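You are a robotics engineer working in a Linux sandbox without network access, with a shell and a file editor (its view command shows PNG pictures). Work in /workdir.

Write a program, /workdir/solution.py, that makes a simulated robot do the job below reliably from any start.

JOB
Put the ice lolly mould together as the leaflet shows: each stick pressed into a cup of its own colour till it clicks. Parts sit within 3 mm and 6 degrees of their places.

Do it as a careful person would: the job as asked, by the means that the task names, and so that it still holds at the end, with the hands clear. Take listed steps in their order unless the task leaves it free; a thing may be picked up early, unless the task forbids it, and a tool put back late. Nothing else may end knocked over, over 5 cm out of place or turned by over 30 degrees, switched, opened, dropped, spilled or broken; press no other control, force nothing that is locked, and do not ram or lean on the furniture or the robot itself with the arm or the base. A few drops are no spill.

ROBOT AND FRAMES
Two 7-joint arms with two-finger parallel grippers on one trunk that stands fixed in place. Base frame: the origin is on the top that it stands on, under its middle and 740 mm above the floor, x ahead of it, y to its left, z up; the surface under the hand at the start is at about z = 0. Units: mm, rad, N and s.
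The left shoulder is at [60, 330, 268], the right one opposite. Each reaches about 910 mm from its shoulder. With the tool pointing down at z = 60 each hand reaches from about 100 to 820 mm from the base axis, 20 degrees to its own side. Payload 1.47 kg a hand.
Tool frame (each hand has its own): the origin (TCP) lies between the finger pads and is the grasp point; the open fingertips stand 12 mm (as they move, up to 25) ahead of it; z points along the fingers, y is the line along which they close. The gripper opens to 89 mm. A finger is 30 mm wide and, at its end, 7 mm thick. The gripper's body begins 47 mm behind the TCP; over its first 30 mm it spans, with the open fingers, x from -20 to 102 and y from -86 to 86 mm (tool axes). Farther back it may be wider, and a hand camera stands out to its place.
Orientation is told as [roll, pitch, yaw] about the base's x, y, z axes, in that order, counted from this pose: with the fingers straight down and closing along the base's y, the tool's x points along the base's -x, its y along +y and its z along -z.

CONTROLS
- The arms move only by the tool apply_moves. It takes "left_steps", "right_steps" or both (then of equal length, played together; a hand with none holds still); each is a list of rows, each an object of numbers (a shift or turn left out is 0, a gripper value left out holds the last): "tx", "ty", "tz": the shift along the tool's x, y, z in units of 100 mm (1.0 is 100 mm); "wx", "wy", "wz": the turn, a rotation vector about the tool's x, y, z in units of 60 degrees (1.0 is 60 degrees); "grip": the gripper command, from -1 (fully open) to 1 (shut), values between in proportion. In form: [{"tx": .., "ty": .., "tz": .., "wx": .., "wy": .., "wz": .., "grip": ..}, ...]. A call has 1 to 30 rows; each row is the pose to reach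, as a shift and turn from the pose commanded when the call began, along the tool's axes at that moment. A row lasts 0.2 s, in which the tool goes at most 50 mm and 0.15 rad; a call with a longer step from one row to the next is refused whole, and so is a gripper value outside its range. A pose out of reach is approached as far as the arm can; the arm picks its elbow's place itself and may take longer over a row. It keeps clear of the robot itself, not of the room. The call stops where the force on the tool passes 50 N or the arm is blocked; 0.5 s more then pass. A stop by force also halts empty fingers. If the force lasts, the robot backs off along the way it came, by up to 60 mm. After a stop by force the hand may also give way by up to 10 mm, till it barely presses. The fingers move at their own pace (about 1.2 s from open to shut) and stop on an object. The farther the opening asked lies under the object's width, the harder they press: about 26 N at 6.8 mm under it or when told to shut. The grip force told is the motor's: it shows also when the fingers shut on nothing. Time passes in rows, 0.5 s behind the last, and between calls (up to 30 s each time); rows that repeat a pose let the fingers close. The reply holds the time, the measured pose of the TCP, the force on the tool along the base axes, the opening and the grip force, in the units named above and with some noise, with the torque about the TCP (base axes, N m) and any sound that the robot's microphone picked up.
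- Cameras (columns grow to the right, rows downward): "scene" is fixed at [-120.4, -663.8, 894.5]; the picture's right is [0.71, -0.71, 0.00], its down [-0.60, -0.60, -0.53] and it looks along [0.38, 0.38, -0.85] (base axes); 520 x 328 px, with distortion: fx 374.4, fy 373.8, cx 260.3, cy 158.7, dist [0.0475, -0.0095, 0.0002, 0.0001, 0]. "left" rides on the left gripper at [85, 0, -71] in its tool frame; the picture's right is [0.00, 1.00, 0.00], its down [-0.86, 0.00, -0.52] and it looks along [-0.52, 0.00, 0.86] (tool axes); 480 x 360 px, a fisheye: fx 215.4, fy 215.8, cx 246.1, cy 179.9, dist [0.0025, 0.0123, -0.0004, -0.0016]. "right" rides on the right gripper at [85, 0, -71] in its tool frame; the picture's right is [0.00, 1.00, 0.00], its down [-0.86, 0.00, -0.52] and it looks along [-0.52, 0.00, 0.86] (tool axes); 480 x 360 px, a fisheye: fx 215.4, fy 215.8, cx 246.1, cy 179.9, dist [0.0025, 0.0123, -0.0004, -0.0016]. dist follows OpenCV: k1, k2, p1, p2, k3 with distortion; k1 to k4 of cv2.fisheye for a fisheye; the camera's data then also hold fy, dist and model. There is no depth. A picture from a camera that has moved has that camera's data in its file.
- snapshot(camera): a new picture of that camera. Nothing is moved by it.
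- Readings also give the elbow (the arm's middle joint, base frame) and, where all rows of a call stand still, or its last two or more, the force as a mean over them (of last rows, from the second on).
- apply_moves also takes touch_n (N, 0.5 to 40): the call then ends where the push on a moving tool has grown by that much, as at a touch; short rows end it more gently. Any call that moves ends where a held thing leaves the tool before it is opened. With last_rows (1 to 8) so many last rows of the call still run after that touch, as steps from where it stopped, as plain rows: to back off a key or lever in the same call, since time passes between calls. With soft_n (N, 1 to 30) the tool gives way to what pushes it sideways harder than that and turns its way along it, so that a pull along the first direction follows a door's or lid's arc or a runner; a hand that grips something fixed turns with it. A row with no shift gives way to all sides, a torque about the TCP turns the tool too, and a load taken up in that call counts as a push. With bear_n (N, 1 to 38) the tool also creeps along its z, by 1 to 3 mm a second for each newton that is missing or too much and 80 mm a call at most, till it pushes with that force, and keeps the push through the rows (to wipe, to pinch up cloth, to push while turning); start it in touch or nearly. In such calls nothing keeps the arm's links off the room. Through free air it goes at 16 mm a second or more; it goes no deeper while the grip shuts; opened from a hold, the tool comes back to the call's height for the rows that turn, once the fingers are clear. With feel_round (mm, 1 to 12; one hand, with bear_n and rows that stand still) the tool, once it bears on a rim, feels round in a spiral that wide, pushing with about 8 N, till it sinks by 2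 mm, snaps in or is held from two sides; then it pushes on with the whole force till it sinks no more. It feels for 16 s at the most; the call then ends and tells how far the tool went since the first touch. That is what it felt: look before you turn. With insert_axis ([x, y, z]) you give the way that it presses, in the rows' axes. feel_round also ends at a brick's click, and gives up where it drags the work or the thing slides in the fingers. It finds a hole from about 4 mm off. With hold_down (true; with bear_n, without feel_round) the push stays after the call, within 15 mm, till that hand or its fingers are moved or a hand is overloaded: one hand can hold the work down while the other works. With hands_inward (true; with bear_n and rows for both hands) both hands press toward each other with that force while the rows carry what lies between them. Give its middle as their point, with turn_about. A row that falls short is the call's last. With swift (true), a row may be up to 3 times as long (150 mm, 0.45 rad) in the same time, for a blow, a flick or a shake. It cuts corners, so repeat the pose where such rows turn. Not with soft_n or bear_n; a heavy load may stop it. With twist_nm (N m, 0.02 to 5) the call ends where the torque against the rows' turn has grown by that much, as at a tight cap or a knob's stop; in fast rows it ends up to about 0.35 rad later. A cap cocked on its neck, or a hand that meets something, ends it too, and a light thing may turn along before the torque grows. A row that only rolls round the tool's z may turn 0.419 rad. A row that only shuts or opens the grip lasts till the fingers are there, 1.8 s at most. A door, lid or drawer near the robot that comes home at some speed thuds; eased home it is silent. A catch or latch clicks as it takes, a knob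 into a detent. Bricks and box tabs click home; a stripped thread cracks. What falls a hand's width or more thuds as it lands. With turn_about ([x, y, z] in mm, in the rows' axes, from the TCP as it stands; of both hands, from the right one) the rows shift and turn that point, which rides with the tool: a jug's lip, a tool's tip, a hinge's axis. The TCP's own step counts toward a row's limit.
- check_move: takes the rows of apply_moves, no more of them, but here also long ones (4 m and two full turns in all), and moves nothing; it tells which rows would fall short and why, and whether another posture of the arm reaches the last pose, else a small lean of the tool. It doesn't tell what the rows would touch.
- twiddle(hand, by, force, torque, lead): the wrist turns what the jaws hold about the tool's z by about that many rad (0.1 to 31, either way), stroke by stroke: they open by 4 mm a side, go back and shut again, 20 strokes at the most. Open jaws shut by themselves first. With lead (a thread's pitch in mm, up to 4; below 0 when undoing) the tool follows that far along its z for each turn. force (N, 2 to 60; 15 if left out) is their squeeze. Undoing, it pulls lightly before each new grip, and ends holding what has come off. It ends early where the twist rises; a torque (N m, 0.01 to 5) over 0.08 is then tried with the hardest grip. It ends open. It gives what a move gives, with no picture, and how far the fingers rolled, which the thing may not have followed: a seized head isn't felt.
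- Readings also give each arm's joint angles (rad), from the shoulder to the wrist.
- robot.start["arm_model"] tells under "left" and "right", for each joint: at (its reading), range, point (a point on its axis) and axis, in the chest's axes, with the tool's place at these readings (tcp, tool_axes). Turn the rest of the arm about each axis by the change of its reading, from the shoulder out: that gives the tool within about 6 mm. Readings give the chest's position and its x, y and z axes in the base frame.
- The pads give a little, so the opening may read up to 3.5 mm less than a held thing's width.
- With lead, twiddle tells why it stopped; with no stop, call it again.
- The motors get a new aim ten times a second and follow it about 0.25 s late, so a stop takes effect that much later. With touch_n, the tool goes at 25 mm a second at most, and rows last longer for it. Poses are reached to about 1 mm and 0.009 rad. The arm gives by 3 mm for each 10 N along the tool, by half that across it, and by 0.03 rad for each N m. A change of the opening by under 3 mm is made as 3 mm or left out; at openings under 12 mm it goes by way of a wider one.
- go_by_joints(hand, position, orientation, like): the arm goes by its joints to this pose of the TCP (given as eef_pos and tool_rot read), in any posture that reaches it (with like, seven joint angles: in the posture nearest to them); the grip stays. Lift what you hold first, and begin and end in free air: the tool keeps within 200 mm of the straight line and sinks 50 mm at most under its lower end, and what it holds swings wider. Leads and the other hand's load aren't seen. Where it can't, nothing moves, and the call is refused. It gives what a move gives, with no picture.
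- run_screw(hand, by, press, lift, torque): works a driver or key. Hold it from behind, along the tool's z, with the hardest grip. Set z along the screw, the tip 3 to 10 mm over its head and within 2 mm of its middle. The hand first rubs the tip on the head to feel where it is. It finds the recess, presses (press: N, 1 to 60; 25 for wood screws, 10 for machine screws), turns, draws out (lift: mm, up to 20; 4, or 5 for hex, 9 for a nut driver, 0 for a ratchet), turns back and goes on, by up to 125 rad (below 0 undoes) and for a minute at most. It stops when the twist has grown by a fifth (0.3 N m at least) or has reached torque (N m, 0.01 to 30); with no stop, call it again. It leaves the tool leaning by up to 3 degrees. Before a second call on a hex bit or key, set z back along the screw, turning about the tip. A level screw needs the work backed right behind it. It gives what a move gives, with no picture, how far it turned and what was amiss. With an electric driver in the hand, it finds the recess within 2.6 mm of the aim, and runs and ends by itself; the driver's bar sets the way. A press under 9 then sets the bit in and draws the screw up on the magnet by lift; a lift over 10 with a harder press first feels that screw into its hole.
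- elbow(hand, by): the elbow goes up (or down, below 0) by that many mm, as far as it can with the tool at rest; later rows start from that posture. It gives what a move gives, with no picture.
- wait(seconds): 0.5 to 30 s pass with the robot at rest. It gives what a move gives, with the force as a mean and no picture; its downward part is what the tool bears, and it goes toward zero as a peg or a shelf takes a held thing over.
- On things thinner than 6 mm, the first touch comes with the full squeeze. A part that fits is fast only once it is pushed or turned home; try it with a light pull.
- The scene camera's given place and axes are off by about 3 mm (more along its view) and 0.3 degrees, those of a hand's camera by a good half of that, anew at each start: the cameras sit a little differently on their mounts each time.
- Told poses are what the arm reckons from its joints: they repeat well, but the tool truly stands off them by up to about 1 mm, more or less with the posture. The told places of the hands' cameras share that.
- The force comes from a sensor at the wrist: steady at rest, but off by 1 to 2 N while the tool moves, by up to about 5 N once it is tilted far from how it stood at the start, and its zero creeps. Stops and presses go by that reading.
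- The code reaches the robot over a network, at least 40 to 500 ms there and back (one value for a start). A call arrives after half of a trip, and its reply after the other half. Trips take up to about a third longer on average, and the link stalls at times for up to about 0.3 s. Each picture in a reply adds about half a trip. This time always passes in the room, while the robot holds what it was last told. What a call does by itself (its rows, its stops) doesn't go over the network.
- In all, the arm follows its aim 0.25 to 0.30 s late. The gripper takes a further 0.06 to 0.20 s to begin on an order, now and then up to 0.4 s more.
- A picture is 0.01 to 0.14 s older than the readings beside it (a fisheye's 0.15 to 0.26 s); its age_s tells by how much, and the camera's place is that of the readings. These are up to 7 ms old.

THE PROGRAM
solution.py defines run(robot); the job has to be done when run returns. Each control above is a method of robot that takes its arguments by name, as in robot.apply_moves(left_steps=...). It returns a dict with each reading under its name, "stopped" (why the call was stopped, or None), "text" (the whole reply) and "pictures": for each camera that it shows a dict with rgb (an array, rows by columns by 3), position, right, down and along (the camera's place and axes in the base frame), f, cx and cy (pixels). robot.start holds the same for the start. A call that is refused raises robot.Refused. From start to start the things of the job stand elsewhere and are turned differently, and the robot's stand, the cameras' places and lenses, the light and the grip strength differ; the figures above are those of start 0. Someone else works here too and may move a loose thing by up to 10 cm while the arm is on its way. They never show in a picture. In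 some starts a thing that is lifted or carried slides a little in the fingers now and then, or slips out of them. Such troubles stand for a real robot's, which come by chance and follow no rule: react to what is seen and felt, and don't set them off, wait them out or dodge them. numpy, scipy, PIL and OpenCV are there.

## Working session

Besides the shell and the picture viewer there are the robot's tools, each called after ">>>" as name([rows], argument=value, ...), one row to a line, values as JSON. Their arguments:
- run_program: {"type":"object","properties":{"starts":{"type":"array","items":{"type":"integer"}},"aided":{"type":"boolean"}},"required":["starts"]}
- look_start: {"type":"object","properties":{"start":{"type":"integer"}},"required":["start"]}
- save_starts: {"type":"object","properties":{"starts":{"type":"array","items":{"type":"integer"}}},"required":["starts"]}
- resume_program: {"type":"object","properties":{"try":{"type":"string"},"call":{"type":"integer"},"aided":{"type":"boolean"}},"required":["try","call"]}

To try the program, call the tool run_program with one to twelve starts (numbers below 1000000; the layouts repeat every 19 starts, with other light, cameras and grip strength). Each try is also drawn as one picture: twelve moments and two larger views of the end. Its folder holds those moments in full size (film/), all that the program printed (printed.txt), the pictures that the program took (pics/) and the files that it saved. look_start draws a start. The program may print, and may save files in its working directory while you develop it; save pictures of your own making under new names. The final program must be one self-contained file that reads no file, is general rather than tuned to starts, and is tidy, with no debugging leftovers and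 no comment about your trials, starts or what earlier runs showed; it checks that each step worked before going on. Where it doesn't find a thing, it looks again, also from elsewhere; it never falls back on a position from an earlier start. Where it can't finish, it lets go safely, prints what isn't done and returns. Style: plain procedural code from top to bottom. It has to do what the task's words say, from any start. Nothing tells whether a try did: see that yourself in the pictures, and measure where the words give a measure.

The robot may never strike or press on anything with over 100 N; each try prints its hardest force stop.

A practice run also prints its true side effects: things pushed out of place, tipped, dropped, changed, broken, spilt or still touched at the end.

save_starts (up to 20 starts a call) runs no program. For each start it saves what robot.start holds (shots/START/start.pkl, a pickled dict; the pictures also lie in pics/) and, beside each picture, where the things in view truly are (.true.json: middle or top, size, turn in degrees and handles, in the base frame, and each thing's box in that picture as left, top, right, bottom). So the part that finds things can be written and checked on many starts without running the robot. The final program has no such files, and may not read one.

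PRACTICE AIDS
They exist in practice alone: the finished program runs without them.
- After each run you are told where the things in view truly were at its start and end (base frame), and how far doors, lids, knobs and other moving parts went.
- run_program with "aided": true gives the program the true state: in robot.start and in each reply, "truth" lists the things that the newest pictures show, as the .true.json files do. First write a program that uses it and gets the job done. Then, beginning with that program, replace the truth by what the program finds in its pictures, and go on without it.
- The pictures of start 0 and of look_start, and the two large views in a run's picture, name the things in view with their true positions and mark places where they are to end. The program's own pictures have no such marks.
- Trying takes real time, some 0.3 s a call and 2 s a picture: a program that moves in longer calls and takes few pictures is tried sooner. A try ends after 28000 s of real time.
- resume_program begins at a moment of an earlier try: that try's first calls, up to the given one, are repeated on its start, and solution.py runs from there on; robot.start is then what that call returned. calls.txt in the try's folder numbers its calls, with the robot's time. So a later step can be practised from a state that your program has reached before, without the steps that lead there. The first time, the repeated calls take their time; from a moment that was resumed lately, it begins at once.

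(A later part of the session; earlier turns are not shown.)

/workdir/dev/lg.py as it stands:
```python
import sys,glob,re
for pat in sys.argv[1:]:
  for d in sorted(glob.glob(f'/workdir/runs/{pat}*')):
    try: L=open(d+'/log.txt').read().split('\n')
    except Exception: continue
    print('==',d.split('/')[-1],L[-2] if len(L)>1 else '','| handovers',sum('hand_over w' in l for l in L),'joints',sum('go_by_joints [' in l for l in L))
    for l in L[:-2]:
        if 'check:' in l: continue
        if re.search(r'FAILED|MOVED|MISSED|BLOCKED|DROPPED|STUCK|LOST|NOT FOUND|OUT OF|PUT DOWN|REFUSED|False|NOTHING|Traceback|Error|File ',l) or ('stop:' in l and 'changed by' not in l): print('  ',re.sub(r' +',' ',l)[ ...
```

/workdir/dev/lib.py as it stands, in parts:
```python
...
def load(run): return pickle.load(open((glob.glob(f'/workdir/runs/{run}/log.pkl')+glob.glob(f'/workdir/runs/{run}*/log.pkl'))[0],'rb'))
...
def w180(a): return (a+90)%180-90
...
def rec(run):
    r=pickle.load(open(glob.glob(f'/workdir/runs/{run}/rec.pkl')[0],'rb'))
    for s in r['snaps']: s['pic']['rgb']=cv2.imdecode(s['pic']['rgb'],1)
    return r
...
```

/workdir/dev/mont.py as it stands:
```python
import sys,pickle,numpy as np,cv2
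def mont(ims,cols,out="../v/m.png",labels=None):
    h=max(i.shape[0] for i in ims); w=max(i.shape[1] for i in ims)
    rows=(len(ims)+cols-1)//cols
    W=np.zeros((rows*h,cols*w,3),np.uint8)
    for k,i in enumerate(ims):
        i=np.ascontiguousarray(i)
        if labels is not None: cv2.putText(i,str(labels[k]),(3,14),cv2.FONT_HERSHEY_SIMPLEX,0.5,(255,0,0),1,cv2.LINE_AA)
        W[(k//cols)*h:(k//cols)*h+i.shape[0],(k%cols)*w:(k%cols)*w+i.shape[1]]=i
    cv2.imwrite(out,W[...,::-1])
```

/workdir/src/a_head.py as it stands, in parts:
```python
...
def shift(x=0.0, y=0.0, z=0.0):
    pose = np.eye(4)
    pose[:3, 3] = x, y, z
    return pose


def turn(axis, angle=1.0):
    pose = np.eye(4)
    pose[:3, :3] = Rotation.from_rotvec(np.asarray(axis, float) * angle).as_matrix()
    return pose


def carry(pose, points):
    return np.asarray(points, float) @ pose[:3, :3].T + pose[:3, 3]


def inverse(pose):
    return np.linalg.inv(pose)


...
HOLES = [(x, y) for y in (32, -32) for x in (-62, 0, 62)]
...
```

>>> run_program(starts=[4,13,8,14,18,1,2,10,16,22,26,30], aided=true)

```text
start 4: the program ran to its end; ended at 834 s after 525 calls; force stops 0; side effects: none; picture: runs/015_start4/film.png
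truly, at the start (base frame, mm): lolly rack middle [295.0, -194.0, 30.0], turned -138.0 degrees; purple lolly cup middle [242.0, -27.0, 46.0], turned -90.0 degrees; orange lolly cup middle [380.0, -3.0, 38.0], turned -108.0 degrees; green lolly cup middle [209.0, 114.0, 46.0], turned -2.0 degrees; green lolly cup middle [306.0, -3.0, 46.0], turned -72.0 degrees; orange lolly cup middle [242.0, 45.0, 46.0], turned -90.0 degrees; purple lolly cup middle [322.0, 117.0, 46.0], turned -90.0 degrees; purple lolly stick middle [313.0, -462.0, 55.0], turned -87.0 degrees; orange lolly stick middle [267.0, -420.0, 26.0], turned 20.0 degrees; green lolly stick middle [183.0, -548.0, 22.0], turned -5.0 degrees; green lolly stick middle [359.0, -369.0, 22.0], turned 157.0 degrees; orange lolly stick middle [317.0, -534.0, 55.0], turned -87.0 degrees; purple lolly stick middle [233.0, -466.0, 55.0], turned -87.0 degrees; lolly mould leaflet middle [560.0, -263.0, 133.0], turned -88.0 degrees; lolly cup board middle [282.0, 45.0, 4.0], turned -90.0 degrees; lolly stick board middle [273.0, -464.0, 28.0], turned -87.0 degrees
truly, at the end (base frame, mm): lolly rack middle [303.0, -194.0, 30.0], turned -139.0 degrees; purple lolly cup middle [329.0, -129.0, 46.0], turned -139.0 degrees; orange lolly cup middle [324.0, -218.0, 46.0], turned -139.0 degrees; green lolly cup middle [235.0, -211.0, 46.0], turned -139.0 degrees; green lolly cup middle [371.0, -178.0, 46.0], turned -139.0 degrees; orange lolly cup middle [282.0, -170.0, 46.0], turned -140.0 degrees; purple lolly cup middle [277.0, -259.0, 46.0], turned -139.0 degrees; purple lolly stick middle [277.0, -259.0, 76.0], turned 40.0 degrees; orange lolly stick middle [282.0, -170.0, 76.0], turned 40.0 degrees; green lolly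 stick middle [372.0, -178.0, 76.0], turned 41.0 degrees; green lolly stick middle [235.0, -211.0, 75.0], turned -139.0 degrees; orange lolly stick middle [324.0, -218.0, 76.0], turned -139.0 degrees; purple lolly stick middle [329.0, -129.0, 76.0], turned -139.0 degrees; lolly stick board middle [273.0, -464.0, 28.0], turned -87.0 degrees; blue school t-shirt middle [500.0, 224.0, 32.0], its own corners (two of the hem, then the upper outer ends) [[421.0, 219.0, 1.0], [493.0, 228.0, 1.0], [549.0, 126.0, 1.0], [445.0, 301.0, 1.0]], the middle of its top edge [584.0, 202.0, 5.0], 20% lying open
The mould is put together.

start 13: the program ran to its end; ended at 804 s after 495 calls; force stops 0; side effects: none; picture: runs/015_start13/film.png
truly, at the start (base frame, mm): lolly rack middle [282.0, -205.0, 30.0], turned -90.0 degrees; purple lolly cup middle [241.0, -57.0, 46.0], turned 51.0 degrees; orange lolly cup middle [408.0, 32.0, 14.0], turned 119.0 degrees; green lolly cup middle [274.0, 115.0, 46.0], turned -69.0 degrees; green lolly cup middle [336.0, -24.0, 46.0], turned -86.0 degrees; orange lolly cup middle [235.0, 38.0, 46.0], turned 44.0 degrees; purple lolly cup middle [326.0, 120.0, 46.0], turned -86.0 degrees; purple lolly stick middle [322.0, -455.0, 55.0], turned -90.0 degrees; orange lolly stick middle [242.0, -383.0, 55.0], turned -90.0 degrees; green lolly stick middle [202.0, -595.0, 18.0], turned -113.0 degrees; green lolly stick middle [299.0, -347.0, 17.0], turned 180.0 degrees; orange lolly stick middle [281.0, -528.0, 26.0], turned 3.0 degrees; purple lolly stick middle [242.0, -455.0, 55.0], turned -90.0 degrees; lolly mould leaflet middle [555.0, -188.0, 133.0], turned -88.0 degrees; lolly cup board middle [292.0, 45.0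, 4.0], turned -86.0 degrees; blue school t-shirt middle [500.0, 224.0, 32.0], its own corners (two of the hem, then the upper outer ends) [[421.0, 219.0, 1.0], [493.0, 228.0, 1.0], [549.0, 126.0, 1.0], [445.0, 301.0, 1.0]], the middle of its top edge [584.0, 202.0, 5.0], 20% lying open
truly, at the end (base frame, mm): lolly rack middle [282.0, -204.0, 30.0], turned -89.0 degrees; purple lolly cup middle [315.0, -264.0, 46.0], turned 91.0 degrees; orange lolly cup middle [250.0, -204.0, 46.0], turned -89.0 degrees; green lolly cup middle [252.0, -267.0, 46.0], turned -89.0 degrees; green lolly cup middle [313.0, -141.0, 46.0], turned -89.0 degrees; orange lolly cup middle [314.0, -203.0, 46.0], turned 91.0 degrees; purple lolly cup middle [248.0, -143.0, 46.0], turned -89.0 degrees; purple lolly stick middle [315.0, -264.0, 75.0], turned -89.0 degrees; orange lolly stick middle [314.0, -202.0, 76.0], turned -88.0 degrees; green lolly stick middle [313.0, -141.0, 76.0], turned 91.0 degrees; green lolly stick middle [252.0, -267.0, 75.0], turned 91.0 degrees; orange lolly stick middle [250.0, -204.0, 75.0], turned 91.0 degrees; purple lolly stick middle [248.0, -142.0, 76.0], turned 92.0 degrees; lolly stick board middle [282.0, -455.0, 28.0], turned -90.0 degrees; blue school t-shirt middle [500.0, 224.0, 32.0], its own corners (two of the hem, then the upper outer ends) [[421.0, 219.0, 1.0], [493.0, 228.0, 1.0], [549.0, 126.0, 1.0], [445.0, 301.0, 1.0]], the middle of its top edge [584.0, 202.0, 5.0], 20% lying open
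The mould is put together.

start 8: the program ran to its end; ended at 904 s after 486 calls; force stops 0; side effects: none; picture: runs/015_start8/film.png
truly, at the start (base frame, mm): lolly rack middle [264.0, -177.0, 30.0], turned 1.0 degrees; purple lolly cup middle [253.0, 16.0, 46.0], turned 164.0 degrees; orange lolly cup middle [322.0, 45.0, 46.0], turned -90.0 degrees; green lolly cup middle [386.0, 74.0, 38.0], turned 68.0 degrees; green lolly cup middle [281.0, -50.0, 46.0], turned -1.0 degrees; orange lolly cup middle [375.0, -67.0, 38.0], turned 93.0 degrees; purple lolly cup middle [280.0, 115.0, 46.0], turned 79.0 degrees; purple lolly stick middle [350.0, -458.0, 51.0], turned 152.0 degrees; orange lolly stick middle [281.0, -354.0, 26.0], turned -143.0 degrees; green lolly stick middle [248.0, -529.0, 55.0], turned -88.0 degrees; green lolly stick middle [383.0, -377.0, 18.0], turned 160.0 degrees; orange lolly stick middle [372.0, -575.0, 22.0], turned -48.0 degrees; purple lolly stick middle [264.0, -442.0, 54.0], turned 5.0 degrees; lolly mould leaflet middle [541.0, -136.0, 133.0], turned -93.0 degrees; lolly cup board middle [282.0, 45.0, 4.0], turned -90.0 degrees; lolly stick board middle [285.0, -456.0, 28.0], turned -88.0 degrees
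truly, at the end (base frame, mm): lolly rack middle [263.0, -177.0, 30.0], turned 1.0 degrees; purple lolly cup middle [323.0, -144.0, 46.0], turned -179.0 degrees; orange lolly cup middle [263.0, -145.0, 46.0], turned 1.0 degrees; green lolly cup middle [200.0, -146.0, 46.0], turned 1.0 degrees; green lolly cup middle [325.0, -208.0, 46.0], turned 1.0 degrees; orange lolly cup middle [263.0, -209.0, 46.0], turned -179.0 degrees; purple lolly cup middle [201.0, -210.0, 46.0], turned 1.0 degrees; purple lolly stick middle [324.0, -144.0, 76.0], turned -178.0 degrees; orange lolly stick middle [262.0, -145.0, 76.0], turned -179.0 degrees; green lolly stick middle [325.0, -208.0, 76.0], turned 1.0 degrees; green lolly stick middle [201.0, -146.0, 75.0], turned -179.0 degrees; orange lolly stick middle [263.0, -209.0, 76.0], turned -179.0 degrees; purple lolly stick middle [201.0, -210.0, 75.0], turned 1.0 degrees; lolly stick board middle [285.0, -456.0, 28.0], turned -88.0 degrees; blue school t-shirt middle [500.0, 224.0, 32.0], its own corners (two of the hem, then the upper outer ends) [[421.0, 220.0, 1.0], [493.0, 228.0, 1.0], [549.0, 126.0, 1.0], [445.0, 301.0, 1.0]], the middle of its top edge [584.0, 202.0, 5.0], 20% lying open
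The mould is put together.

start 14: the program ran to its end; ended at 734 s after 466 calls; force stops 0; side effects: none; picture: runs/015_start14/film.png
truly, at the start (base frame, mm): lolly rack middle [247.0, -213.0, 30.0], turned 41.0 degrees; purple lolly cup middle [385.0, 52.0, 38.0], turned 48.0 degrees; orange lolly cup middle [210.0, -19.0, 46.0], turned 87.0 degrees; green lolly cup middle [265.0, -33.0, 46.0], turned 73.0 degrees; green lolly cup middle [354.0, -53.0, 46.0], turned 70.0 degrees; orange lolly cup middle [230.0, 49.0, 46.0], turned -10.0 degrees; purple lolly cup middle [261.0, 115.0, 46.0], turned -167.0 degrees; purple lolly stick middle [321.0, -464.0, 55.0], turned -94.0 degrees; orange lolly stick middle [246.0, -387.0, 55.0], turned -94.0 degrees; green lolly stick middle [237.0, -530.0, 55.0], turned -94.0 degrees; green lolly stick middle [326.0, -392.0, 55.0], turned -94.0 degrees; orange lolly stick middle [274.0, -577.0, 18.0], turned -3.0 degrees; purple lolly stick middle [242.0, -458.0, 55.0], turned -94.0 degrees; lolly mould leaflet middle [500.0, -262.0, 133.0], turned -89.0 degrees; lolly cup board middle [282.0, 45.0, 4.0], turned -90.0 degrees; blue school t-shirt middle [500.0, 224.0, 32.0], its own corners (two of the hem, then the upper outer ends) [[421.0, 220.0, 1.0], [493.0, 228.0, 1.0], [549.0, 126.0, 1.0], [445.0, 301.0, 1.0]], the middle of its top edge [584.0, 202.0, 5.0], 20% lying open
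truly, at the end (base frame, mm): lolly rack middle [244.0, -213.0, 30.0], turned 42.0 degrees; purple lolly cup middle [268.0, -148.0, 46.0], turned -138.0 degrees; orange lolly cup middle [223.0, -188.0, 46.0], turned -139.0 degrees; green lolly cup middle [175.0, -230.0, 46.0], turned 42.0 degrees; green lolly cup middle [311.0, -196.0, 46.0], turned -139.0 degrees; orange lolly cup middle [265.0, -237.0, 46.0], turned 41.0 degrees; purple lolly cup middle [218.0, -278.0, 46.0], turned 42.0 degrees; purple lolly stick middle [218.0, -278.0, 75.0], turned 41.0 degrees; orange lolly stick middle [266.0, -237.0, 76.0], turned -139.0 degrees; green lolly stick middle [175.0, -230.0, 75.0], turned 41.0 degrees; green lolly stick middle [312.0, -196.0, 76.0], turned 41.0 degrees; orange lolly stick middle [223.0, -189.0, 75.0], turned -139.0 degrees; purple lolly stick middle [269.0, -148.0, 76.0], turned 41.0 degrees; lolly stick board middle [281.0, -461.0, 28.0], turned -94.0 degrees; blue school t-shirt middle [500.0, 224.0, 32.0], its own corners (two of the hem, then the upper outer ends) [[421.0, 220.0, 1.0], [493.0, 228.0, 1.0], [549.0, 126.0, 1.0], [445.0, 301.0, 1.0]], the middle of its top edge [584.0, 202.0, 5.0], 20% lying open; lolly mould leaflet middle [500.0, -262.0, 133.0], turned -89.0 degrees
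The mould is put together.

start 18: the program ran to its end; ended at 686 s after 433 calls; force stops 0; side effects: none; picture: runs/015_start18/film.png
truly, at the start (base frame, mm): lolly rack middle [329.0, -197.0, 30.0], turned -93.0 degrees; purple lolly cup middle [220.0, -60.0, 46.0], turned -75.0 degrees; orange lolly cup middle [377.0, -27.0, 38.0], turned -112.0 degrees; green lolly cup middle [242.0, 117.0, 46.0], turned -90.0 degrees; green lolly cup middle [306.0, 51.0, 46.0], turned -81.0 degrees; orange lolly cup middle [223.0, 37.0, 46.0], turned 147.0 degrees; purple lolly cup middle [322.0, 117.0, 46.0], turned -90.0 degrees; purple lolly stick middle [267.0, -491.0, 27.0], turned -81.0 degrees; orange lolly stick middle [282.0, -334.0, 23.0], turned -87.0 degrees; green lolly stick middle [195.0, -555.0, 26.0], turned -120.0 degrees; green lolly stick middle [314.0, -387.0, 55.0], turned -92.0 degrees; orange lolly stick middle [288.0, -564.0, 26.0], turned -93.0 degrees; purple lolly stick middle [231.0, -456.0, 55.0], turned -94.0 degrees; lolly mould leaflet middle [523.0, -207.0, 133.0], turned -90.0 degrees; lolly cup board middle [282.0, 45.0, 4.0], turned -90.0 degrees; blue school t-shirt middle [500.0, 224.0, 32.0], its own corners (two of the hem, then the upper outer ends) [[421.0, 220.0, 1.0], [493.0, 228.0, 1.0], [549.0, 126.0, 1.0], [445.0, 301.0, 1.0]], the middle of its top edge [584.0, 202.0, 5.0], 20% lying open
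truly, at the end (base frame, mm): lolly rack middle [331.0, -195.0, 30.0], turned -93.0 degrees; purple lolly cup middle [360.0, -258.0, 46.0], turned -93.0 degrees; orange lolly cup middle [363.0, -196.0, 46.0], turned -93.0 degrees; green lolly cup middle [296.0, -255.0, 46.0], turned -93.0 degrees; green lolly cup middle [366.0, -134.0, 46.0], turned -92.0 degrees; orange lolly cup middle [299.0, -193.0, 46.0], turned 87.0 degrees; purple lolly cup middle [303.0, -131.0, 46.0], turned -93.0 degrees; purple lolly stick middle [303.0, -132.0, 76.0], turned -93.0 degrees; orange lolly stick middle [363.0, -196.0, 76.0], turned -93.0 degrees; green lolly stick middle [296.0, -255.0, 76.0], turned 88.0 degrees; green lolly stick middle [366.0, -133.0, 76.0], turned 87.0 degrees; orange lolly stick middle [299.0, -193.0, 75.0], turned 88.0 degrees; purple lolly stick middle [360.0, -257.0, 76.0], turned -93.0 degrees; lolly stick board middle [272.0, -458.0, 28.0], turned -92.0 degrees; blue school t-shirt middle [500.0, 224.0, 32.0], its own corners (two of the hem, then the upper outer ends) [[421.0, 220.0, 1.0], [493.0, 228.0, 1.0], [549.0, 126.0, 1.0], [445.0, 301.0, 1.0]], the middle of its top edge [584.0, 202.0, 5.0], 20% lying open
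truly, parts that move: dial turns from 0 (shut) to 355 (open) degrees: 0 at the start, 0 to 0 on the way, 0 at the end
The mould is put together.

start 1: the program ran to its end; ended at 720 s after 462 calls; force stops 0; side effects: none; picture: runs/015_start1/film.png
truly, at the start (base frame, mm): lolly rack middle [266.0, -192.0, 30.0], turned -18.0 degrees; purple lolly cup middle [240.0, -1.0, 46.0], turned -66.0 degrees; orange lolly cup middle [318.0, 40.0, 46.0], turned -93.0 degrees; green lolly cup middle [233.0, 66.0, 46.0], turned -5.0 degrees; green lolly cup middle [313.0, -31.0, 46.0], turned -93.0 degrees; orange lolly cup middle [386.0, -44.0, 38.0], turned -40.0 degrees; purple lolly cup middle [322.0, 112.0, 46.0], turned -93.0 degrees; purple lolly stick middle [328.0, -459.0, 55.0], turned -95.0 degrees; orange lolly stick middle [255.0, -380.0, 55.0], turned -95.0 degrees; green lolly stick middle [243.0, -523.0, 55.0], turned -95.0 degrees; green lolly stick middle [335.0, -387.0, 55.0], turned -95.0 degrees; orange lolly stick middle [377.0, -553.0, 18.0], turned 111.0 degrees; purple lolly stick middle [249.0, -452.0, 55.0], turned -95.0 degrees; lolly stick board middle [289.0, -455.0, 28.0], turned -95.0 degrees; lolly cup board middle [278.0, 43.0, 4.0], turned -93.0 degrees; lolly mould leaflet middle [539.0, -153.0, 133.0], turned -92.0 degrees
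truly, at the end (base frame, mm): lolly rack middle [264.0, -190.0, 30.0], turned -18.0 degrees; purple lolly cup middle [332.0, -178.0, 46.0], turned -18.0 degrees; orange lolly cup middle [254.0, -221.0, 46.0], turned 162.0 degrees; green lolly cup middle [214.0, -141.0, 46.0], turned -18.0 degrees; green lolly cup middle [313.0, -239.0, 46.0], turned -18.0 degrees; orange lolly cup middle [273.0, -160.0, 46.0], turned -18.0 degrees; purple lolly cup middle [195.0, -201.0, 46.0], turned 162.0 degrees; purple lolly stick middle [333.0, -178.0, 76.0], turned -18.0 degrees; orange lolly stick middle [273.0, -160.0, 76.0], turned 162.0 degrees; green lolly stick middle [313.0, -240.0, 75.0], turned -18.0 degrees; green lolly stick middle [214.0, -141.0, 76.0], turned -18.0 degrees; orange lolly stick middle [253.0, -221.0, 76.0], turned -18.0 degrees; purple lolly stick middle [195.0, -201.0, 76.0], turned 162.0 degrees; lolly stick board middle [288.0, -455.0, 28.0], turned -95.0 degrees; blue school t-shirt middle [500.0, 224.0, 32.0], its own corners (two of the hem, then the upper outer ends) [[421.0, 220.0, 1.0], [493.0, 228.0, 1.0], [549.0, 126.0, 1.0], [445.0, 301.0, 1.0]], the middle of its top edge [584.0, 202.0, 5.0], 20% lying open
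The mould is put together.

start 2: the program ran to its end; ended at 1154 s after 655 calls; force stops 0; side effects: none; picture: runs/015_start2/film.png
truly, at the start (base frame, mm): lolly rack middle [292.0, -184.0, 30.0], turned 9.0 degrees; purple lolly cup middle [218.0, -24.0, 46.0], turned -10.0 degrees; orange lolly cup middle [401.0, 80.0, 14.0], turned 99.0 degrees; green lolly cup middle [256.0, 112.0, 46.0], turned 28.0 degrees; green lolly cup middle [337.0, -13.0, 46.0], turned 77.0 degrees; orange lolly cup middle [242.0, 45.0, 46.0], turned -90.0 degrees; purple lolly cup middle [351.0, 118.0, 46.0], turned 73.0 degrees; purple lolly stick middle [341.0, -442.0, 54.0], turned -179.0 degrees; orange lolly stick middle [185.0, -436.0, 18.0], turned -93.0 degrees; green lolly stick middle [177.0, -509.0, 18.0], turned 164.0 degrees; green lolly stick middle [374.0, -372.0, 22.0], turned 3.0 degrees; orange lolly stick middle [282.0, -542.0, 26.0], turned 153.0 degrees; purple lolly stick middle [242.0, -455.0, 55.0], turned -90.0 degrees; lolly cup board middle [282.0, 45.0, 4.0], turned -90.0 degrees; lolly mould leaflet middle [546.0, -163.0, 133.0], turned -88.0 degrees
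truly, at the end (base frame, mm): lolly rack middle [294.0, -191.0, 30.0], turned 9.0 degrees; purple lolly cup middle [350.0, -150.0, 46.0], turned 9.0 degrees; orange lolly cup middle [289.0, -159.0, 46.0], turned 9.0 degrees; green lolly cup middle [228.0, -169.0, 46.0], turned 9.0 degrees; green lolly cup middle [360.0, -214.0, 46.0], turned -171.0 degrees; orange lolly cup middle [299.0, -222.0, 46.0], turned -172.0 degrees; purple lolly cup middle [237.0, -231.0, 46.0], turned 9.0 degrees; purple lolly stick middle [237.0, -231.0, 75.0], turned -171.0 degrees; orange lolly stick middle [299.0, -222.0, 76.0], turned 8.0 degrees; green lolly stick middle [228.0, -169.0, 75.0], turned -172.0 degrees; green lolly stick middle [360.0, -214.0, 76.0], turned -171.0 degrees; orange lolly stick middle [289.0, -159.0, 75.0], turned -171.0 degrees; purple lolly stick middle [350.0, -150.0, 76.0], turned 9.0 degrees; lolly stick board middle [283.0, -452.0, 28.0], turned -89.0 degrees; blue school t-shirt middle [500.0, 224.0, 32.0], its own corners (two of the hem, then the upper outer ends) [[421.0, 219.0, 1.0], [493.0, 228.0, 1.0], [549.0, 126.0, 1.0], [445.0, 301.0, 1.0]], the middle of its top edge [584.0, 202.0, 5.0], 20% lying open
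truly, parts that move: dial turns from 0 (shut) to 355 (open) degrees: 0 at the start, 0 to 0 on the way, 0 at the end
The mould is put together.

start 10: the program ran to its end; ended at 699 s after 417 calls; force stops 0; side effects: none; picture: runs/015_start10/film.png
truly, at the start (base frame, mm): lolly rack middle [267.0, -161.0, 30.0], turned 179.0 degrees; purple lolly cup middle [222.0, 54.0, 46.0], turned -99.0 degrees; orange lolly cup middle [312.0, 113.0, 46.0], turned -99.0 degrees; green lolly cup middle [385.0, 156.0, 38.0], turned -14.0 degrees; green lolly cup middle [362.0, 32.0, 38.0], turned -134.0 degrees; orange lolly cup middle [233.0, 126.0, 46.0], turned -99.0 degrees; purple lolly cup middle [323.0, 184.0, 46.0], turned -99.0 degrees; purple lolly stick middle [307.0, -355.0, 55.0], turned -90.0 degrees; orange lolly stick middle [227.0, -283.0, 55.0], turned -90.0 degrees; green lolly stick middle [258.0, -449.0, 26.0], turned 127.0 degrees; green lolly stick middle [307.0, -283.0, 55.0], turned -90.0 degrees; orange lolly stick middle [361.0, -484.0, 18.0], turned 82.0 degrees; purple lolly stick middle [227.0, -355.0, 55.0], turned -90.0 degrees; lolly mould leaflet middle [521.0, -158.0, 133.0], turned -94.0 degrees; lolly stick board middle [267.0, -355.0, 28.0], turned -90.0 degrees; lolly cup board middle [273.0, 119.0, 4.0], turned -99.0 degrees
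truly, at the end (base frame, mm): lolly rack middle [266.0, -158.0, 30.0], turned 179.0 degrees; purple lolly cup middle [328.0, -127.0, 46.0], turned -1.0 degrees; orange lolly cup middle [266.0, -127.0, 46.0], turned -1.0 degrees; green lolly cup middle [328.0, -191.0, 46.0], turned -1.0 degrees; green lolly cup middle [205.0, -126.0, 46.0], turned 179.0 degrees; orange lolly cup middle [266.0, -191.0, 46.0], turned -1.0 degrees; purple lolly cup middle [204.0, -190.0, 46.0], turned 179.0 degrees; purple lolly stick middle [328.0, -127.0, 76.0], turned 179.0 degrees; orange lolly stick middle [266.0, -127.0, 76.0], turned 180.0 degrees; green lolly stick middle [328.0, -191.0, 75.0], turned 180.0 degrees; green lolly stick middle [206.0, -126.0, 76.0], turned -1.0 degrees; orange lolly stick middle [266.0, -191.0, 75.0], turned 180.0 degrees; purple lolly stick middle [204.0, -190.0, 76.0], turned 0.0 degrees; blue school t-shirt middle [500.0, 324.0, 32.0], its own corners (two of the hem, then the upper outer ends) [[421.0, 319.0, 1.0], [493.0, 328.0, 1.0], [549.0, 226.0, 1.0], [445.0, 401.0, 1.0]], the middle of its top edge [584.0, 302.0, 5.0], 20% lying open; lolly stick board middle [268.0, -355.0, 28.0], turned -90.0 degrees; lolly cup board middle [273.0, 119.0, 4.0], turned -99.0 degrees
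truly, parts that move: dial turns from 0 (shut) to 355 (open) degrees: 0 at the start, 0 to 0 on the way, 0 at the end
The mould is put together.

start 16: the program ran to its end; ended at 776 s after 486 calls; force stops 0; side effects: none; picture: runs/015_start16/film.png
truly, at the start (base frame, mm): lolly rack middle [269.0, -226.0, 30.0], turned 167.0 degrees; purple lolly cup middle [185.0, -17.0, 46.0], turned -96.0 degrees; orange lolly cup middle [366.0, 49.0, 14.0], turned 109.0 degrees; green lolly cup middle [321.0, -54.0, 38.0], turned -112.0 degrees; green lolly cup middle [249.0, 1.0, 46.0], turned -63.0 degrees; orange lolly cup middle [166.0, 55.0, 46.0], turned 89.0 degrees; purple lolly cup middle [313.0, 107.0, 46.0], turned -104.0 degrees; purple lolly stick middle [230.0, -448.0, 27.0], turned -94.0 degrees; orange lolly stick middle [189.0, -386.0, 55.0], turned -91.0 degrees; green lolly stick middle [121.0, -518.0, 18.0], turned 159.0 degrees; green lolly stick middle [269.0, -388.0, 55.0], turned -91.0 degrees; orange lolly stick middle [297.0, -547.0, 26.0], turned 137.0 degrees; purple lolly stick middle [187.0, -458.0, 55.0], turned -87.0 degrees; lolly mould leaflet middle [499.0, -245.0, 133.0], turned -90.0 degrees; lolly cup board middle [233.0, 51.0, 4.0], turned -96.0 degrees; blue school t-shirt middle [450.0, 224.0, 32.0], its own corners (two of the hem, then the upper outer ends) [[371.0, 220.0, 1.0], [443.0, 228.0, 1.0], [499.0, 126.0, 1.0], [395.0, 301.0, 1.0]], the middle of its top edge [534.0, 202.0, 5.0], 20% lying open
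truly, at the end (base frame, mm): lolly rack middle [271.0, -225.0, 30.0], turned 167.0 degrees; purple lolly cup middle [204.0, -242.0, 46.0], turned -13.0 degrees; orange lolly cup middle [264.0, -256.0, 46.0], turned 168.0 degrees; green lolly cup middle [218.0, -180.0, 46.0], turned 167.0 degrees; green lolly cup middle [325.0, -270.0, 46.0], turned 166.0 degrees; orange lolly cup middle [278.0, -193.0, 46.0], turned 167.0 degrees; purple lolly cup middle [338.0, -208.0, 46.0], turned -13.0 degrees; purple lolly stick middle [205.0, -242.0, 76.0], turned -13.0 degrees; orange lolly stick middle [278.0, -193.0, 76.0], turned -13.0 degrees; green lolly stick middle [324.0, -270.0, 76.0], turned 166.0 degrees; green lolly stick middle [218.0, -180.0, 75.0], turned 167.0 degrees; orange lolly stick middle [263.0, -256.0, 76.0], turned 167.0 degrees; purple lolly stick middle [339.0, -208.0, 76.0], turned -13.0 degrees; lolly stick board middle [227.0, -459.0, 28.0], turned -91.0 degrees; blue school t-shirt middle [450.0, 224.0, 32.0], its own corners (two of the hem, then the upper outer ends) [[371.0, 220.0, 1.0], [443.0, 228.0, 1.0], [499.0, 126.0, 1.0], [395.0, 301.0, 1.0]], the middle of its top edge [534.0, 202.0, 5.0], 20% lying open; kitchen scale middle [780.0, -500.0, 169.0], turned 0.0 degrees
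The mould is put together.

start 22: the program ran to its end; ended at 881 s after 517 calls; force stops 0; side effects: none; picture: runs/015_start22/film.png
truly, at the start (base frame, mm): lolly rack middle [254.0, -203.0, 30.0], turned -177.0 degrees; purple lolly cup middle [267.0, -67.0, 46.0], turned 113.0 degrees; orange lolly cup middle [328.0, 40.0, 46.0], turned -84.0 degrees; green lolly cup middle [241.0, 103.0, 46.0], turned -84.0 degrees; green lolly cup middle [322.0, -58.0, 46.0], turned 108.0 degrees; orange lolly cup middle [122.0, 11.0, 14.0], turned -111.0 degrees; purple lolly cup middle [321.0, 111.0, 46.0], turned -84.0 degrees; purple lolly stick middle [322.0, -455.0, 55.0], turned -90.0 degrees; orange lolly stick middle [242.0, -383.0, 55.0], turned -90.0 degrees; green lolly stick middle [282.0, -572.0, 18.0], turned -10.0 degrees; green lolly stick middle [375.0, -356.0, 22.0], turned -156.0 degrees; orange lolly stick middle [352.0, -553.0, 26.0], turned 126.0 degrees; purple lolly stick middle [264.0, -458.0, 53.0], turned -19.0 degrees; lolly mould leaflet middle [538.0, -156.0, 133.0], turned -89.0 degrees; lolly cup board middle [288.0, 36.0, 4.0], turned -84.0 degrees; blue school t-shirt middle [500.0, 224.0, 32.0], its own corners (two of the hem, then the upper outer ends) [[421.0, 220.0, 1.0], [493.0, 228.0, 1.0], [549.0, 126.0, 1.0], [445.0, 301.0, 1.0]], the middle of its top edge [584.0, 202.0, 5.0], 20% lying open
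truly, at the end (base frame, mm): lolly rack middle [256.0, -203.0, 30.0], turned -176.0 degrees; purple lolly cup middle [316.0, -166.0, 46.0], turned -175.0 degrees; orange lolly cup middle [259.0, -235.0, 46.0], turned -176.0 degrees; green lolly cup middle [320.0, -230.0, 46.0], turned 4.0 degrees; green lolly cup middle [192.0, -176.0, 46.0], turned 4.0 degrees; orange lolly cup middle [254.0, -171.0, 46.0], turned -176.0 degrees; purple lolly cup middle [196.0, -240.0, 46.0], turned -176.0 degrees; purple lolly stick middle [197.0, -240.0, 76.0], turned 4.0 degrees; orange lolly stick middle [258.0, -235.0, 76.0], turned 4.0 degrees; green lolly stick middle [193.0, -176.0, 75.0], turned 4.0 degrees; green lolly stick middle [320.0, -230.0, 76.0], turned 5.0 degrees; orange lolly stick middle [254.0, -171.0, 76.0], turned -176.0 degrees; purple lolly stick middle [316.0, -166.0, 76.0], turned 5.0 degrees; lolly stick board middle [282.0, -455.0, 28.0], turned -90.0 degrees; blue school t-shirt middle [500.0, 224.0, 32.0], its own corners (two of the hem, then the upper outer ends) [[421.0, 220.0, 1.0], [493.0, 228.0, 1.0], [549.0, 126.0, 1.0], [445.0, 301.0, 1.0]], the middle of its top edge [584.0, 202.0, 5.0], 20% lying open
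The mould is put together.

start 26: the program ran to its end; ended at 780 s after 481 calls; force stops 0; side effects: none; picture: runs/015_start26/film.png
truly, at the start (base frame, mm): lolly rack middle [248.0, -238.0, 30.0], turned -3.0 degrees; purple lolly cup middle [245.0, -31.0, 46.0], turned -85.0 degrees; orange lolly cup middle [207.0, 34.0, 46.0], turned 76.0 degrees; green lolly cup middle [234.0, 112.0, 46.0], turned -85.0 degrees; green lolly cup middle [315.0, -45.0, 46.0], turned 105.0 degrees; orange lolly cup middle [382.0, -66.0, 38.0], turned 144.0 degrees; purple lolly cup middle [314.0, 119.0, 46.0], turned -85.0 degrees; purple lolly stick middle [331.0, -474.0, 55.0], turned -98.0 degrees; orange lolly stick middle [262.0, -392.0, 55.0], turned -98.0 degrees; green lolly stick middle [200.0, -551.0, 24.0], turned -141.0 degrees; green lolly stick middle [341.0, -402.0, 55.0], turned -98.0 degrees; orange lolly stick middle [364.0, -565.0, 24.0], turned -10.0 degrees; purple lolly stick middle [252.0, -463.0, 55.0], turned -98.0 degrees; lolly mould leaflet middle [535.0, -242.0, 133.0], turned -90.0 degrees; lolly cup board middle [279.0, 44.0, 4.0], turned -85.0 degrees; blue school t-shirt middle [500.0, 224.0, 32.0], its own corners (two of the hem, then the upper outer ends) [[421.0, 219.0, 1.0], [493.0, 228.0, 1.0], [549.0, 126.0, 1.0], [445.0, 301.0, 1.0]], the middle of its top edge [584.0, 202.0, 5.0], 20% lying open
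truly, at the end (base frame, mm): lolly rack middle [251.0, -236.0, 30.0], turned -3.0 degrees; purple lolly cup middle [314.0, -208.0, 46.0], turned -3.0 degrees; orange lolly cup middle [249.0, -268.0, 46.0], turned -3.0 degrees; green lolly cup middle [191.0, -201.0, 46.0], turned 177.0 degrees; green lolly cup middle [311.0, -272.0, 46.0], turned 177.0 degrees; orange lolly cup middle [253.0, -205.0, 46.0], turned 177.0 degrees; purple lolly cup middle [188.0, -264.0, 46.0], turned 177.0 degrees; purple lolly stick middle [315.0, -208.0, 76.0], turned -3.0 degrees; orange lolly stick middle [253.0, -205.0, 76.0], turned 177.0 degrees; green lolly stick middle [312.0, -272.0, 75.0], turned 177.0 degrees; green lolly stick middle [191.0, -201.0, 76.0], turned 177.0 degrees; orange lolly stick middle [249.0, -268.0, 76.0], turned 176.0 degrees; purple lolly stick middle [188.0, -264.0, 76.0], turned 176.0 degrees; lolly stick board middle [292.0, -468.0, 28.0], turned -98.0 degrees; blue school t-shirt middle [500.0, 224.0, 32.0], its own corners (two of the hem, then the upper outer ends) [[421.0, 219.0, 1.0], [493.0, 228.0, 1.0], [549.0, 126.0, 1.0], [445.0, 301.0, 1.0]], the middle of its top edge [584.0, 202.0, 5.0], 20% lying open
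The mould is put together.

start 30: the program ran to its end; ended at 797 s after 475 calls; force stops 0; side effects: none; picture: runs/015_start30/film.png
truly, at the start (base frame, mm): lolly rack middle [251.0, -215.0, 30.0], turned -81.0 degrees; purple lolly cup middle [242.0, -27.0, 46.0], turned -90.0 degrees; orange lolly cup middle [385.0, 31.0, 38.0], turned 147.0 degrees; green lolly cup middle [284.0, 51.0, 46.0], turned -78.0 degrees; green lolly cup middle [300.0, -58.0, 46.0], turned -68.0 degrees; orange lolly cup middle [382.0, -58.0, 38.0], turned -113.0 degrees; purple lolly cup middle [322.0, 117.0, 46.0], turned -90.0 degrees; purple lolly stick middle [322.0, -455.0, 55.0], turned -90.0 degrees; orange lolly stick middle [242.0, -383.0, 55.0], turned -90.0 degrees; green lolly stick middle [229.0, -597.0, 18.0], turned -113.0 degrees; green lolly stick middle [322.0, -383.0, 55.0], turned -90.0 degrees; orange lolly stick middle [291.0, -550.0, 26.0], turned -131.0 degrees; purple lolly stick middle [242.0, -455.0, 55.0], turned -90.0 degrees; lolly mould leaflet middle [558.0, -146.0, 133.0], turned -86.0 degrees; lolly stick board middle [282.0, -455.0, 28.0], turned -90.0 degrees; lolly cup board middle [282.0, 45.0, 4.0], turned -90.0 degrees
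truly, at the end (base frame, mm): lolly rack middle [253.0, -215.0, 30.0], turned -81.0 degrees; purple lolly cup middle [212.0, -158.0, 46.0], turned -82.0 degrees; orange lolly cup middle [222.0, -219.0, 46.0], turned 99.0 degrees; green lolly cup middle [275.0, -149.0, 46.0], turned -81.0 degrees; green lolly cup middle [231.0, -281.0, 46.0], turned -81.0 degrees; orange lolly cup middle [285.0, -210.0, 46.0], turned -81.0 degrees; purple lolly cup middle [294.0, -272.0, 46.0], turned -81.0 degrees; purple lolly stick middle [294.0, -271.0, 76.0], turned 98.0 degrees; orange lolly stick middle [285.0, -209.0, 76.0], turned 99.0 degrees; green lolly stick middle [231.0, -281.0, 76.0], turned -82.0 degrees; green lolly stick middle [275.0, -148.0, 76.0], turned -82.0 degrees; orange lolly stick middle [222.0, -219.0, 75.0], turned 99.0 degrees; purple lolly stick middle [212.0, -158.0, 76.0], turned 99.0 degrees; lolly stick board middle [283.0, -455.0, 28.0], turned -90.0 degrees; blue school t-shirt middle [500.0, 224.0, 32.0], its own corners (two of the hem, then the upper outer ends) [[421.0, 220.0, 1.0], [493.0, 228.0, 1.0], [549.0, 126.0, 1.0], [445.0, 301.0, 1.0]], the middle of its top edge [584.0, 202.0, 5.0], 20% lying open
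The mould is put together.
```

```bash
cd /workdir; python dev/lg.py 015 | cut -c1-170 | head -90; cat > dev/t39.py <<'E'
from lib import *
import os
for d in sorted(glob.glob('/workdir/runs/%s_*'%sys.argv[1])):
    r=pickle.load(open(d+'/rec.pkl','rb')); T=r['snaps'][-1]['truth']
    rack=[t for t in T if t['name']=='lolly rack'][0]; R=shift(*rack['centre'][:2])@turn(Z,np.radians(rack['yaw']))
    w=[]
    for t in T:
        if t['name'].endswith(('cup','stick')):
            l=carry(inverse(R),t['centre']); w.append((min(np.hypot(l[0]-x,l[1]-y) for x,y in HOLES),l[2]-(45.5 if 'cup' in t['name'] else 75.5),t['tilt'],abs(w180(t['yaw']-rack['yaw']))))
    print(os.path.basename(d),len(w),np.abs(w).max(0).round(1))
E
cd dev; python t39.py 015
```

```text
== 015_start1  719.6 c462 END cpu 108 real 1364 done 12 | handovers 2 joints 8
    104.5 c72 stop: stopped in row 6 (left hand): the held thing left the tool; the comman thud [([273.8, -76.9, 200.6], [0.3, -0.4, 0.3])]
    108.3 c73 fill -> DROPPED
== 015_start10  698.7 c417 END cpu 99 real 1244 done 12 | handovers 2 joints 5
== 015_start13  804.0 c495 END cpu 129 real 1532 done 12 | handovers 4 joints 7
    249.3 c166 stop: stopped in row 5 (left hand): the held thing left the tool; the comman [([400.7, 27.6, 85.8], [0.3, -0.2, -0.4])]
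    252.7 c167 fill -> DROPPED
== 015_start14  734.3 c466 END cpu 106 real 1352 done 12 | handovers 3 joints 7
    196.5 c127 REFUSED go_by_joints it found no way there; nothing moved
    197.9 c129 REFUSED go_by_joints it found no way there; nothing moved
    199.3 c131 REFUSED go_by_joints it found no way there; nothing moved
    199.3 c131 travel -> FAILED right [218.0, -278.0, 161.0] z[-0.01, -0.0, -1.0]
    199.3 c131 seat_held -> OUT OF REACH
    462.4 c303 pick_up -> MOVED
    462.4 c303 fill -> MOVED
== 015_start16  775.6 c486 END cpu 105 real 1416 done 12 | handovers 4 joints 8
    615.5 c383 TRUTH MOVED lolly mould leaflet [501.0, -245.0, 133.0] -90.0 -> [508.0, -247.0, 133.0] -88.0
== 015_start18  686.2 c433 END cpu 103 real 1255 done 12 | handovers 3 joints 5
== 015_start2 1154.1 c655 END cpu 159 real 2068 done 12 | handovers 6 joints 16
    320.8 c185 stop: stopped in row 12 (right hand): the held thing left the tool; the comm thud [([274.7, -64.2, 214.5], [0.3, 0.2, -0.3])]
    325.6 c186 fill -> DROPPED
    822.5 c469 put_down PUT DOWN
    847.4 c478 fill -> PUT DOWN
    920.2 c521 stop: stopped in row 5 (right hand): the held thing left the tool; the comma [([171.0, -535.0, 96.3], [0.0, 0.0, 0.0])]
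    923.7 c522 fill -> DROPPED
== 015_start22  881.4 c517 END cpu 116 real 1564 done 12 | handovers 4 joints 12
    633.9 c372 put_down PUT DOWN
    659.0 c381 fill -> PUT DOWN
== 015_start26  780.3 c481 END cpu 101 real 1413 done 12 | handovers 4 joints 9
    136.6 c82 REFUSED go_by_joints it found no way there; nothing moved
    138.1 c84 REFUSED go_by_joints it found no way there; nothing moved
    138.1 c84 travel -> FAILED right [189.0, -203.0, 159.0] z[0.0, 0.0, -1.0]
    138.1 c84 seat_held -> OUT OF REACH
    140.4 c90 REFUSED go_by_joints it found no way there; nothing moved
    141.9 c92 REFUSED go_by_joints it found no way there; nothing moved
    143.5 c94 REFUSED go_by_joints it found no way there; nothing moved
    143.5 c94 travel -> FAILED right [189.0, -204.0, 159.0] z[-0.0, -0.0, -1.0]
    143.5 c94 seat_held -> OUT OF REACH
== 015_start30  796.9 c475 END cpu 100 real 1430 done 12 | handovers 4 joints 4
    324.6 c198 REFUSED go_by_joints it found no way there; nothing moved
    326.3 c200 REFUSED go_by_joints it found no way there; nothing moved
    326.3 c200 travel -> FAILED right [230.0, -282.0, 159.0] z[0.0, 0.0, -1.0]
    326.3 c200 seat_held -> OUT OF REACH
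    329.0 c206 REFUSED go_by_joints it found no way there; nothing moved
    330.7 c208 REFUSED go_by_joints it found no way there; nothing moved
    330.7 c208 travel -> FAILED right [231.0, -281.0, 159.0] z[-0.0, -0.0, -1.0]
    330.7 c208 seat_held -> OUT OF REACH
== 015_start4  834.0 c525 END cpu 122 real 1502 done 12 | handovers 4 joints 7
    296.8 c197 stop: stopped in row 2 (right hand): the held thing left the tool; the comma thud [([209.4, 113.8, 179.7], [0.5, -0.7, -0.4])]
    299.6 c198 fill -> DROPPED
    526.4 c339 pick_up -> MOVED
    526.4 c339 fill -> MOVED
== 015_start8  903.9 c486 END cpu 118 real 1629 done 12 | handovers 5 joints 9
    857.6 c463 travel -> FAILED left [200.0, -145.0, 177.0] z[-0.0, -0.01, -1.0]
    857.6 c463 seat_held -> OUT OF REACH
015_start1 12 [1.2 0.5 1.  0. ]
015_start10 12 [1.8 0.5 1.  1. ]
015_start13 12 [1.4 0.5 0.  1. ]
015_start14 12 [1.7 0.5 1.  1. ]
015_start16 12 [1.6 0.5 0.  1. ]
015_start18 12 [1.8 0.5 2.  1. ]
015_start2 12 [1.5 0.5 1.  1. ]
015_start22 12 [1.2 0.5 1.  1. ]
015_start26 12 [1.1 0.5 1.  1. ]
015_start30 12 [1.2 0.5 2.  1. ]
015_start4 12 [1.3 0.5 1.  1. ]
015_start8 12 [1.4 0.5 1.  1. ]
```

```bash
cd /workdir; awk '($1>575 && $1<625)' runs/015_start16/log.txt | cut -c1-200 | grep -v ' off \['; echo; awk '($1>128 && $1<141)' runs/015_start26/log.txt | cut -c1-200; echo; awk '($1>845 && $1<870)' runs/015_start8/log.txt | cut -c1-200; echo; grep -B7 "PUT DOWN$" runs/015_start22/log.txt runs/015_start2/log.txt -h | cut -c1-200 | grep -v 'check:\|go_by'
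```

```text
 576.7 c359   press_stick -> seated rack [270.6, -224.1] y-12.7 ERR[-1.4, 0.9] 0.3
 576.7 c359 fill -> seated
 576.7 c359 fill stick 4 orange S44
 576.7 c360   check: right hand would fall short: row 4, 5 (row 4: joint 6, 7 at its end (1 is at the shoulder); short by 19.0 mm and 0.052 rad; another posture of the arm reaches the last pose)
 576.7 c361   check: right hand would fall short: row 5, 6, 7 (row 5: joint 6, 7 at its end (1 is at the shoulder); short by 32.0 mm and 0.122 rad; another posture of the arm reaches the last pose)
 576.7 c362   check: right hand would fall short: row 8, 9, 10, 11, 12, 13, 14, 15 (row 8: the arm would meet the robot's body; short by 19.0 mm and 0.384 rad; another posture of the arm reaches the l
 594.6 c370   look_closely -> right [298.0, -547.0, 24.0] views 2 P67 loose 2 or-stick[297.0, -546.0, 28.0] t125 y137 sup0.86 sc1258 ERR[0.3, 0.8, 1.6] dt1 dy-0 S45
 594.6 c370   pick_up right cost 18.8 w9 z[-0.0, -1.0, 0.0] tip[-6.0, 5.0, 48.5] spare 22 skew 0
 594.6 c371     check: right hand would fall short: row 2, 3, 4, 5, 6 (row 2: joint 7 at its end (1 is at the shoulder); short by 30.0 mm and 0.157 rad; another posture of the arm reaches the last pos
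 594.6 c372     check: right hand would fall short: row 2, 3, 4, 5, 6 (row 2: joint 7 at its end (1 is at the shoulder); short by 30.0 mm and 0.157 rad; another posture of the arm reaches the last pos
 615.5 c383     TRUTH MOVED lolly mould leaflet [501.0, -245.0, 133.0] -90.0 -> [508.0, -247.0, 133.0] -88.0
 615.5 c383     see_held -> right or-stick[296.0, -548.0, 116.0] t119 y138 sup0.93 sc65 ERR[-0.1, 0.9, -0.2] dt1 dy2 w9 z[0.04, -0.99, -0.12] tip[-5.5, 7.3, 50.7] gap 3.6 P69 S46
 615.5 c383   hand_over w48 z[0.0, 1.0, -0.0] tip[0.0, 9.0, 51.5] S47

 131.0 c73      close_on -> True gap 23.9 off [0.2, 0.5, 1.2]
 133.9 c76      see_held -> right gr-cup[234.0, 112.0, 135.0] t1 y94 sup0.91 sc47 ERR[-0.1, 0.4, 0.2] dt1 dy-1 w24 z[-0.0, -0.0, -1.0] tip[-0.1, -0.3, 56.3] gap 23.9 P15 S3
 133.9 c77    check: right hand would fall short: row 7 (row 7: the arm would meet the robot's body; short by 10.0 mm and 0.0 rad; another posture of the arm reaches the last pose)
 133.9 c78    check: right hand would fall short: row 9 (row 9: the arm would meet the robot's body; short by 10.0 mm and 0.0 rad; another posture of the arm reaches the last pose)
 133.9 c79    check: right hand would fall short: row 13, 14, 15 (row 13: the arm would meet the robot's body; short by 29.0 mm and 0.436 rad; another posture of the arm reaches the last pose)
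 133.9 c80    check: right hand would fall short: row 15, 16, 17 (row 15: the arm would meet the robot's body; short by 24.0 mm and 0.0 rad; another posture of the arm reaches the last pose)
 136.6 c82    REFUSED go_by_joints it found no way there; nothing moved
 138.1 c84    REFUSED go_by_joints it found no way there; nothing moved
 138.1 c84    travel -> FAILED right [189.0, -203.0, 159.0] z[0.0, 0.0, -1.0]
 138.1 c84    seat_held -> OUT OF REACH
 138.1 c85    check: right hand would fall short: row 7 (row 7: the arm would meet the robot's body; short by 23.0 mm and 0.0 rad; another posture of the arm reaches the last pose)
 138.1 c86    check: right hand would fall short: row 9 (row 9: the arm would meet the robot's body; short by 12.0 mm and 0.0 rad; another posture of the arm reaches the last pose)
 138.1 c87    check: right hand would fall short: row 11, 12, 13, 14 (row 11: joint 2, 7 at its end (1 is at the shoulder); short by 29.0 mm and 0.419 rad; another posture of the arm reaches the last 
 138.1 c88    check: right hand would fall short: row 11, 12, 13, 14, 15, 16 (row 11: joint 2, 7 at its end (1 is at the shoulder); short by 6.0 mm and 0.122 rad; another posture of the arm reaches th
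 140.4 c90    REFUSED go_by_joints it found no way there; nothing moved

 857.6 c463   travel -> FAILED left [200.0, -145.0, 177.0] z[-0.0, -0.01, -1.0]
 857.6 c463   seat_held -> OUT OF REACH
 857.6 c464   check: left hand would fall short: row 4, 5, 6, 7, 8, 9, 10 (row 4: joint 1 at its end (1 is at the shoulder); short by 2.0 mm and 0.244 rad; another posture of the arm reaches the last 
 866.4 c468   see_held -> left gr-stick[201.0, -146.0, 136.0] t0 y-179 sup0.68 sc18 ERR[0.1, 1.1, -0.6] dt-1 dy-0 w8 z[-0.0, -0.01, -1.0] tip[-0.9, 0.6, 57.4] gap 8.0 P91 S63

 610.4 c357   press_stick -> seated rack [255.3, -203.6] y-175.5 ERR[-0.7, -0.6] 0.5
 610.4 c357 fill -> seated
 610.4 c357 fill stick 4 orange S47
 620.0 c363   look_closely -> right [353.0, -552.0, 26.0] views 2 P71 loose 2 or-stick[353.0, -552.0, 26.0] t125 y126 sup0.89 sc1283 ERR[0.5, 0.6, -0.3] dt1 dy0 S48
 620.0 c363   pick_up right cost 19.0 w9 z[-0.0, -1.0, 0.0] tip[-6.0, 5.0, 48.5] spare 14 skew 0
 630.9 c369     close_on -> True gap 9.1 off [0.1, 1.5, 0.8]
 633.9 c372     see_held -> right or-stick[351.0, -553.0, 116.0] t124 y126 sup0.86 sc58 ERR[-0.5, -0.1, -0.4] dt0 dy-0 w9 z[0.0, -1.0, 0.0] tip[-6.4, 4.4, 48.6] gap 9.1 P73 S49
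 633.9 c372   put_down PUT DOWN
 651.2 c378     stop: stopped in row 14 (right hand): the force on the tool changed by as mu  [([199.2, 0.5, 51.9], [0.6, 0.3, 0.2])]
 659.0 c381   put_down -> [200.   0.   0.]
 659.0 c381 fill -> PUT DOWN
--
 784.5 c454   press_stick -> seated rack [292.9, -188.5] y-171.2 ERR[-0.1, -0.5] -0.2
 784.5 c454 fill -> seated
 784.5 c454 fill stick 4 orange S55
 802.6 c460   look_closely -> right [282.0, -542.0, 25.0] views 2 P85 loose 2 or-stick[281.0, -542.0, 25.0] t111 y153 sup0.81 sc1275 ERR[0.3, -0.3, -0.9] dt0 dy-0 S56
 802.6 c460   pick_up right cost 21.7 w9 z[-0.0, -1.0, 0.0] tip[6.0, 5.0, 48.5] spare 22 skew 17
 819.6 c466     close_on -> True gap 7.2 off [0.9, 1.9, -1.2]
 822.5 c469     see_held -> right or-stick[284.0, -545.0, 114.0] t111 y170 sup0.69 sc66 ERR[-0.3, 1.5, -1.3] dt-0 dy-1 w9 z[0.0, -1.0, -0.0] tip[6.8, 9.1, 49.7] gap 2.8 P87 S57
 822.5 c469   put_down PUT DOWN
 839.4 c475     stop: stopped in row 14 (right hand): the force on the tool changed by as mu  [([199.9, -0.1, 56.6], [-0.5, 0.4, 1.2])]
 847.4 c478   put_down -> [200.   0.   0.]
 847.4 c478 fill -> PUT DOWN
```

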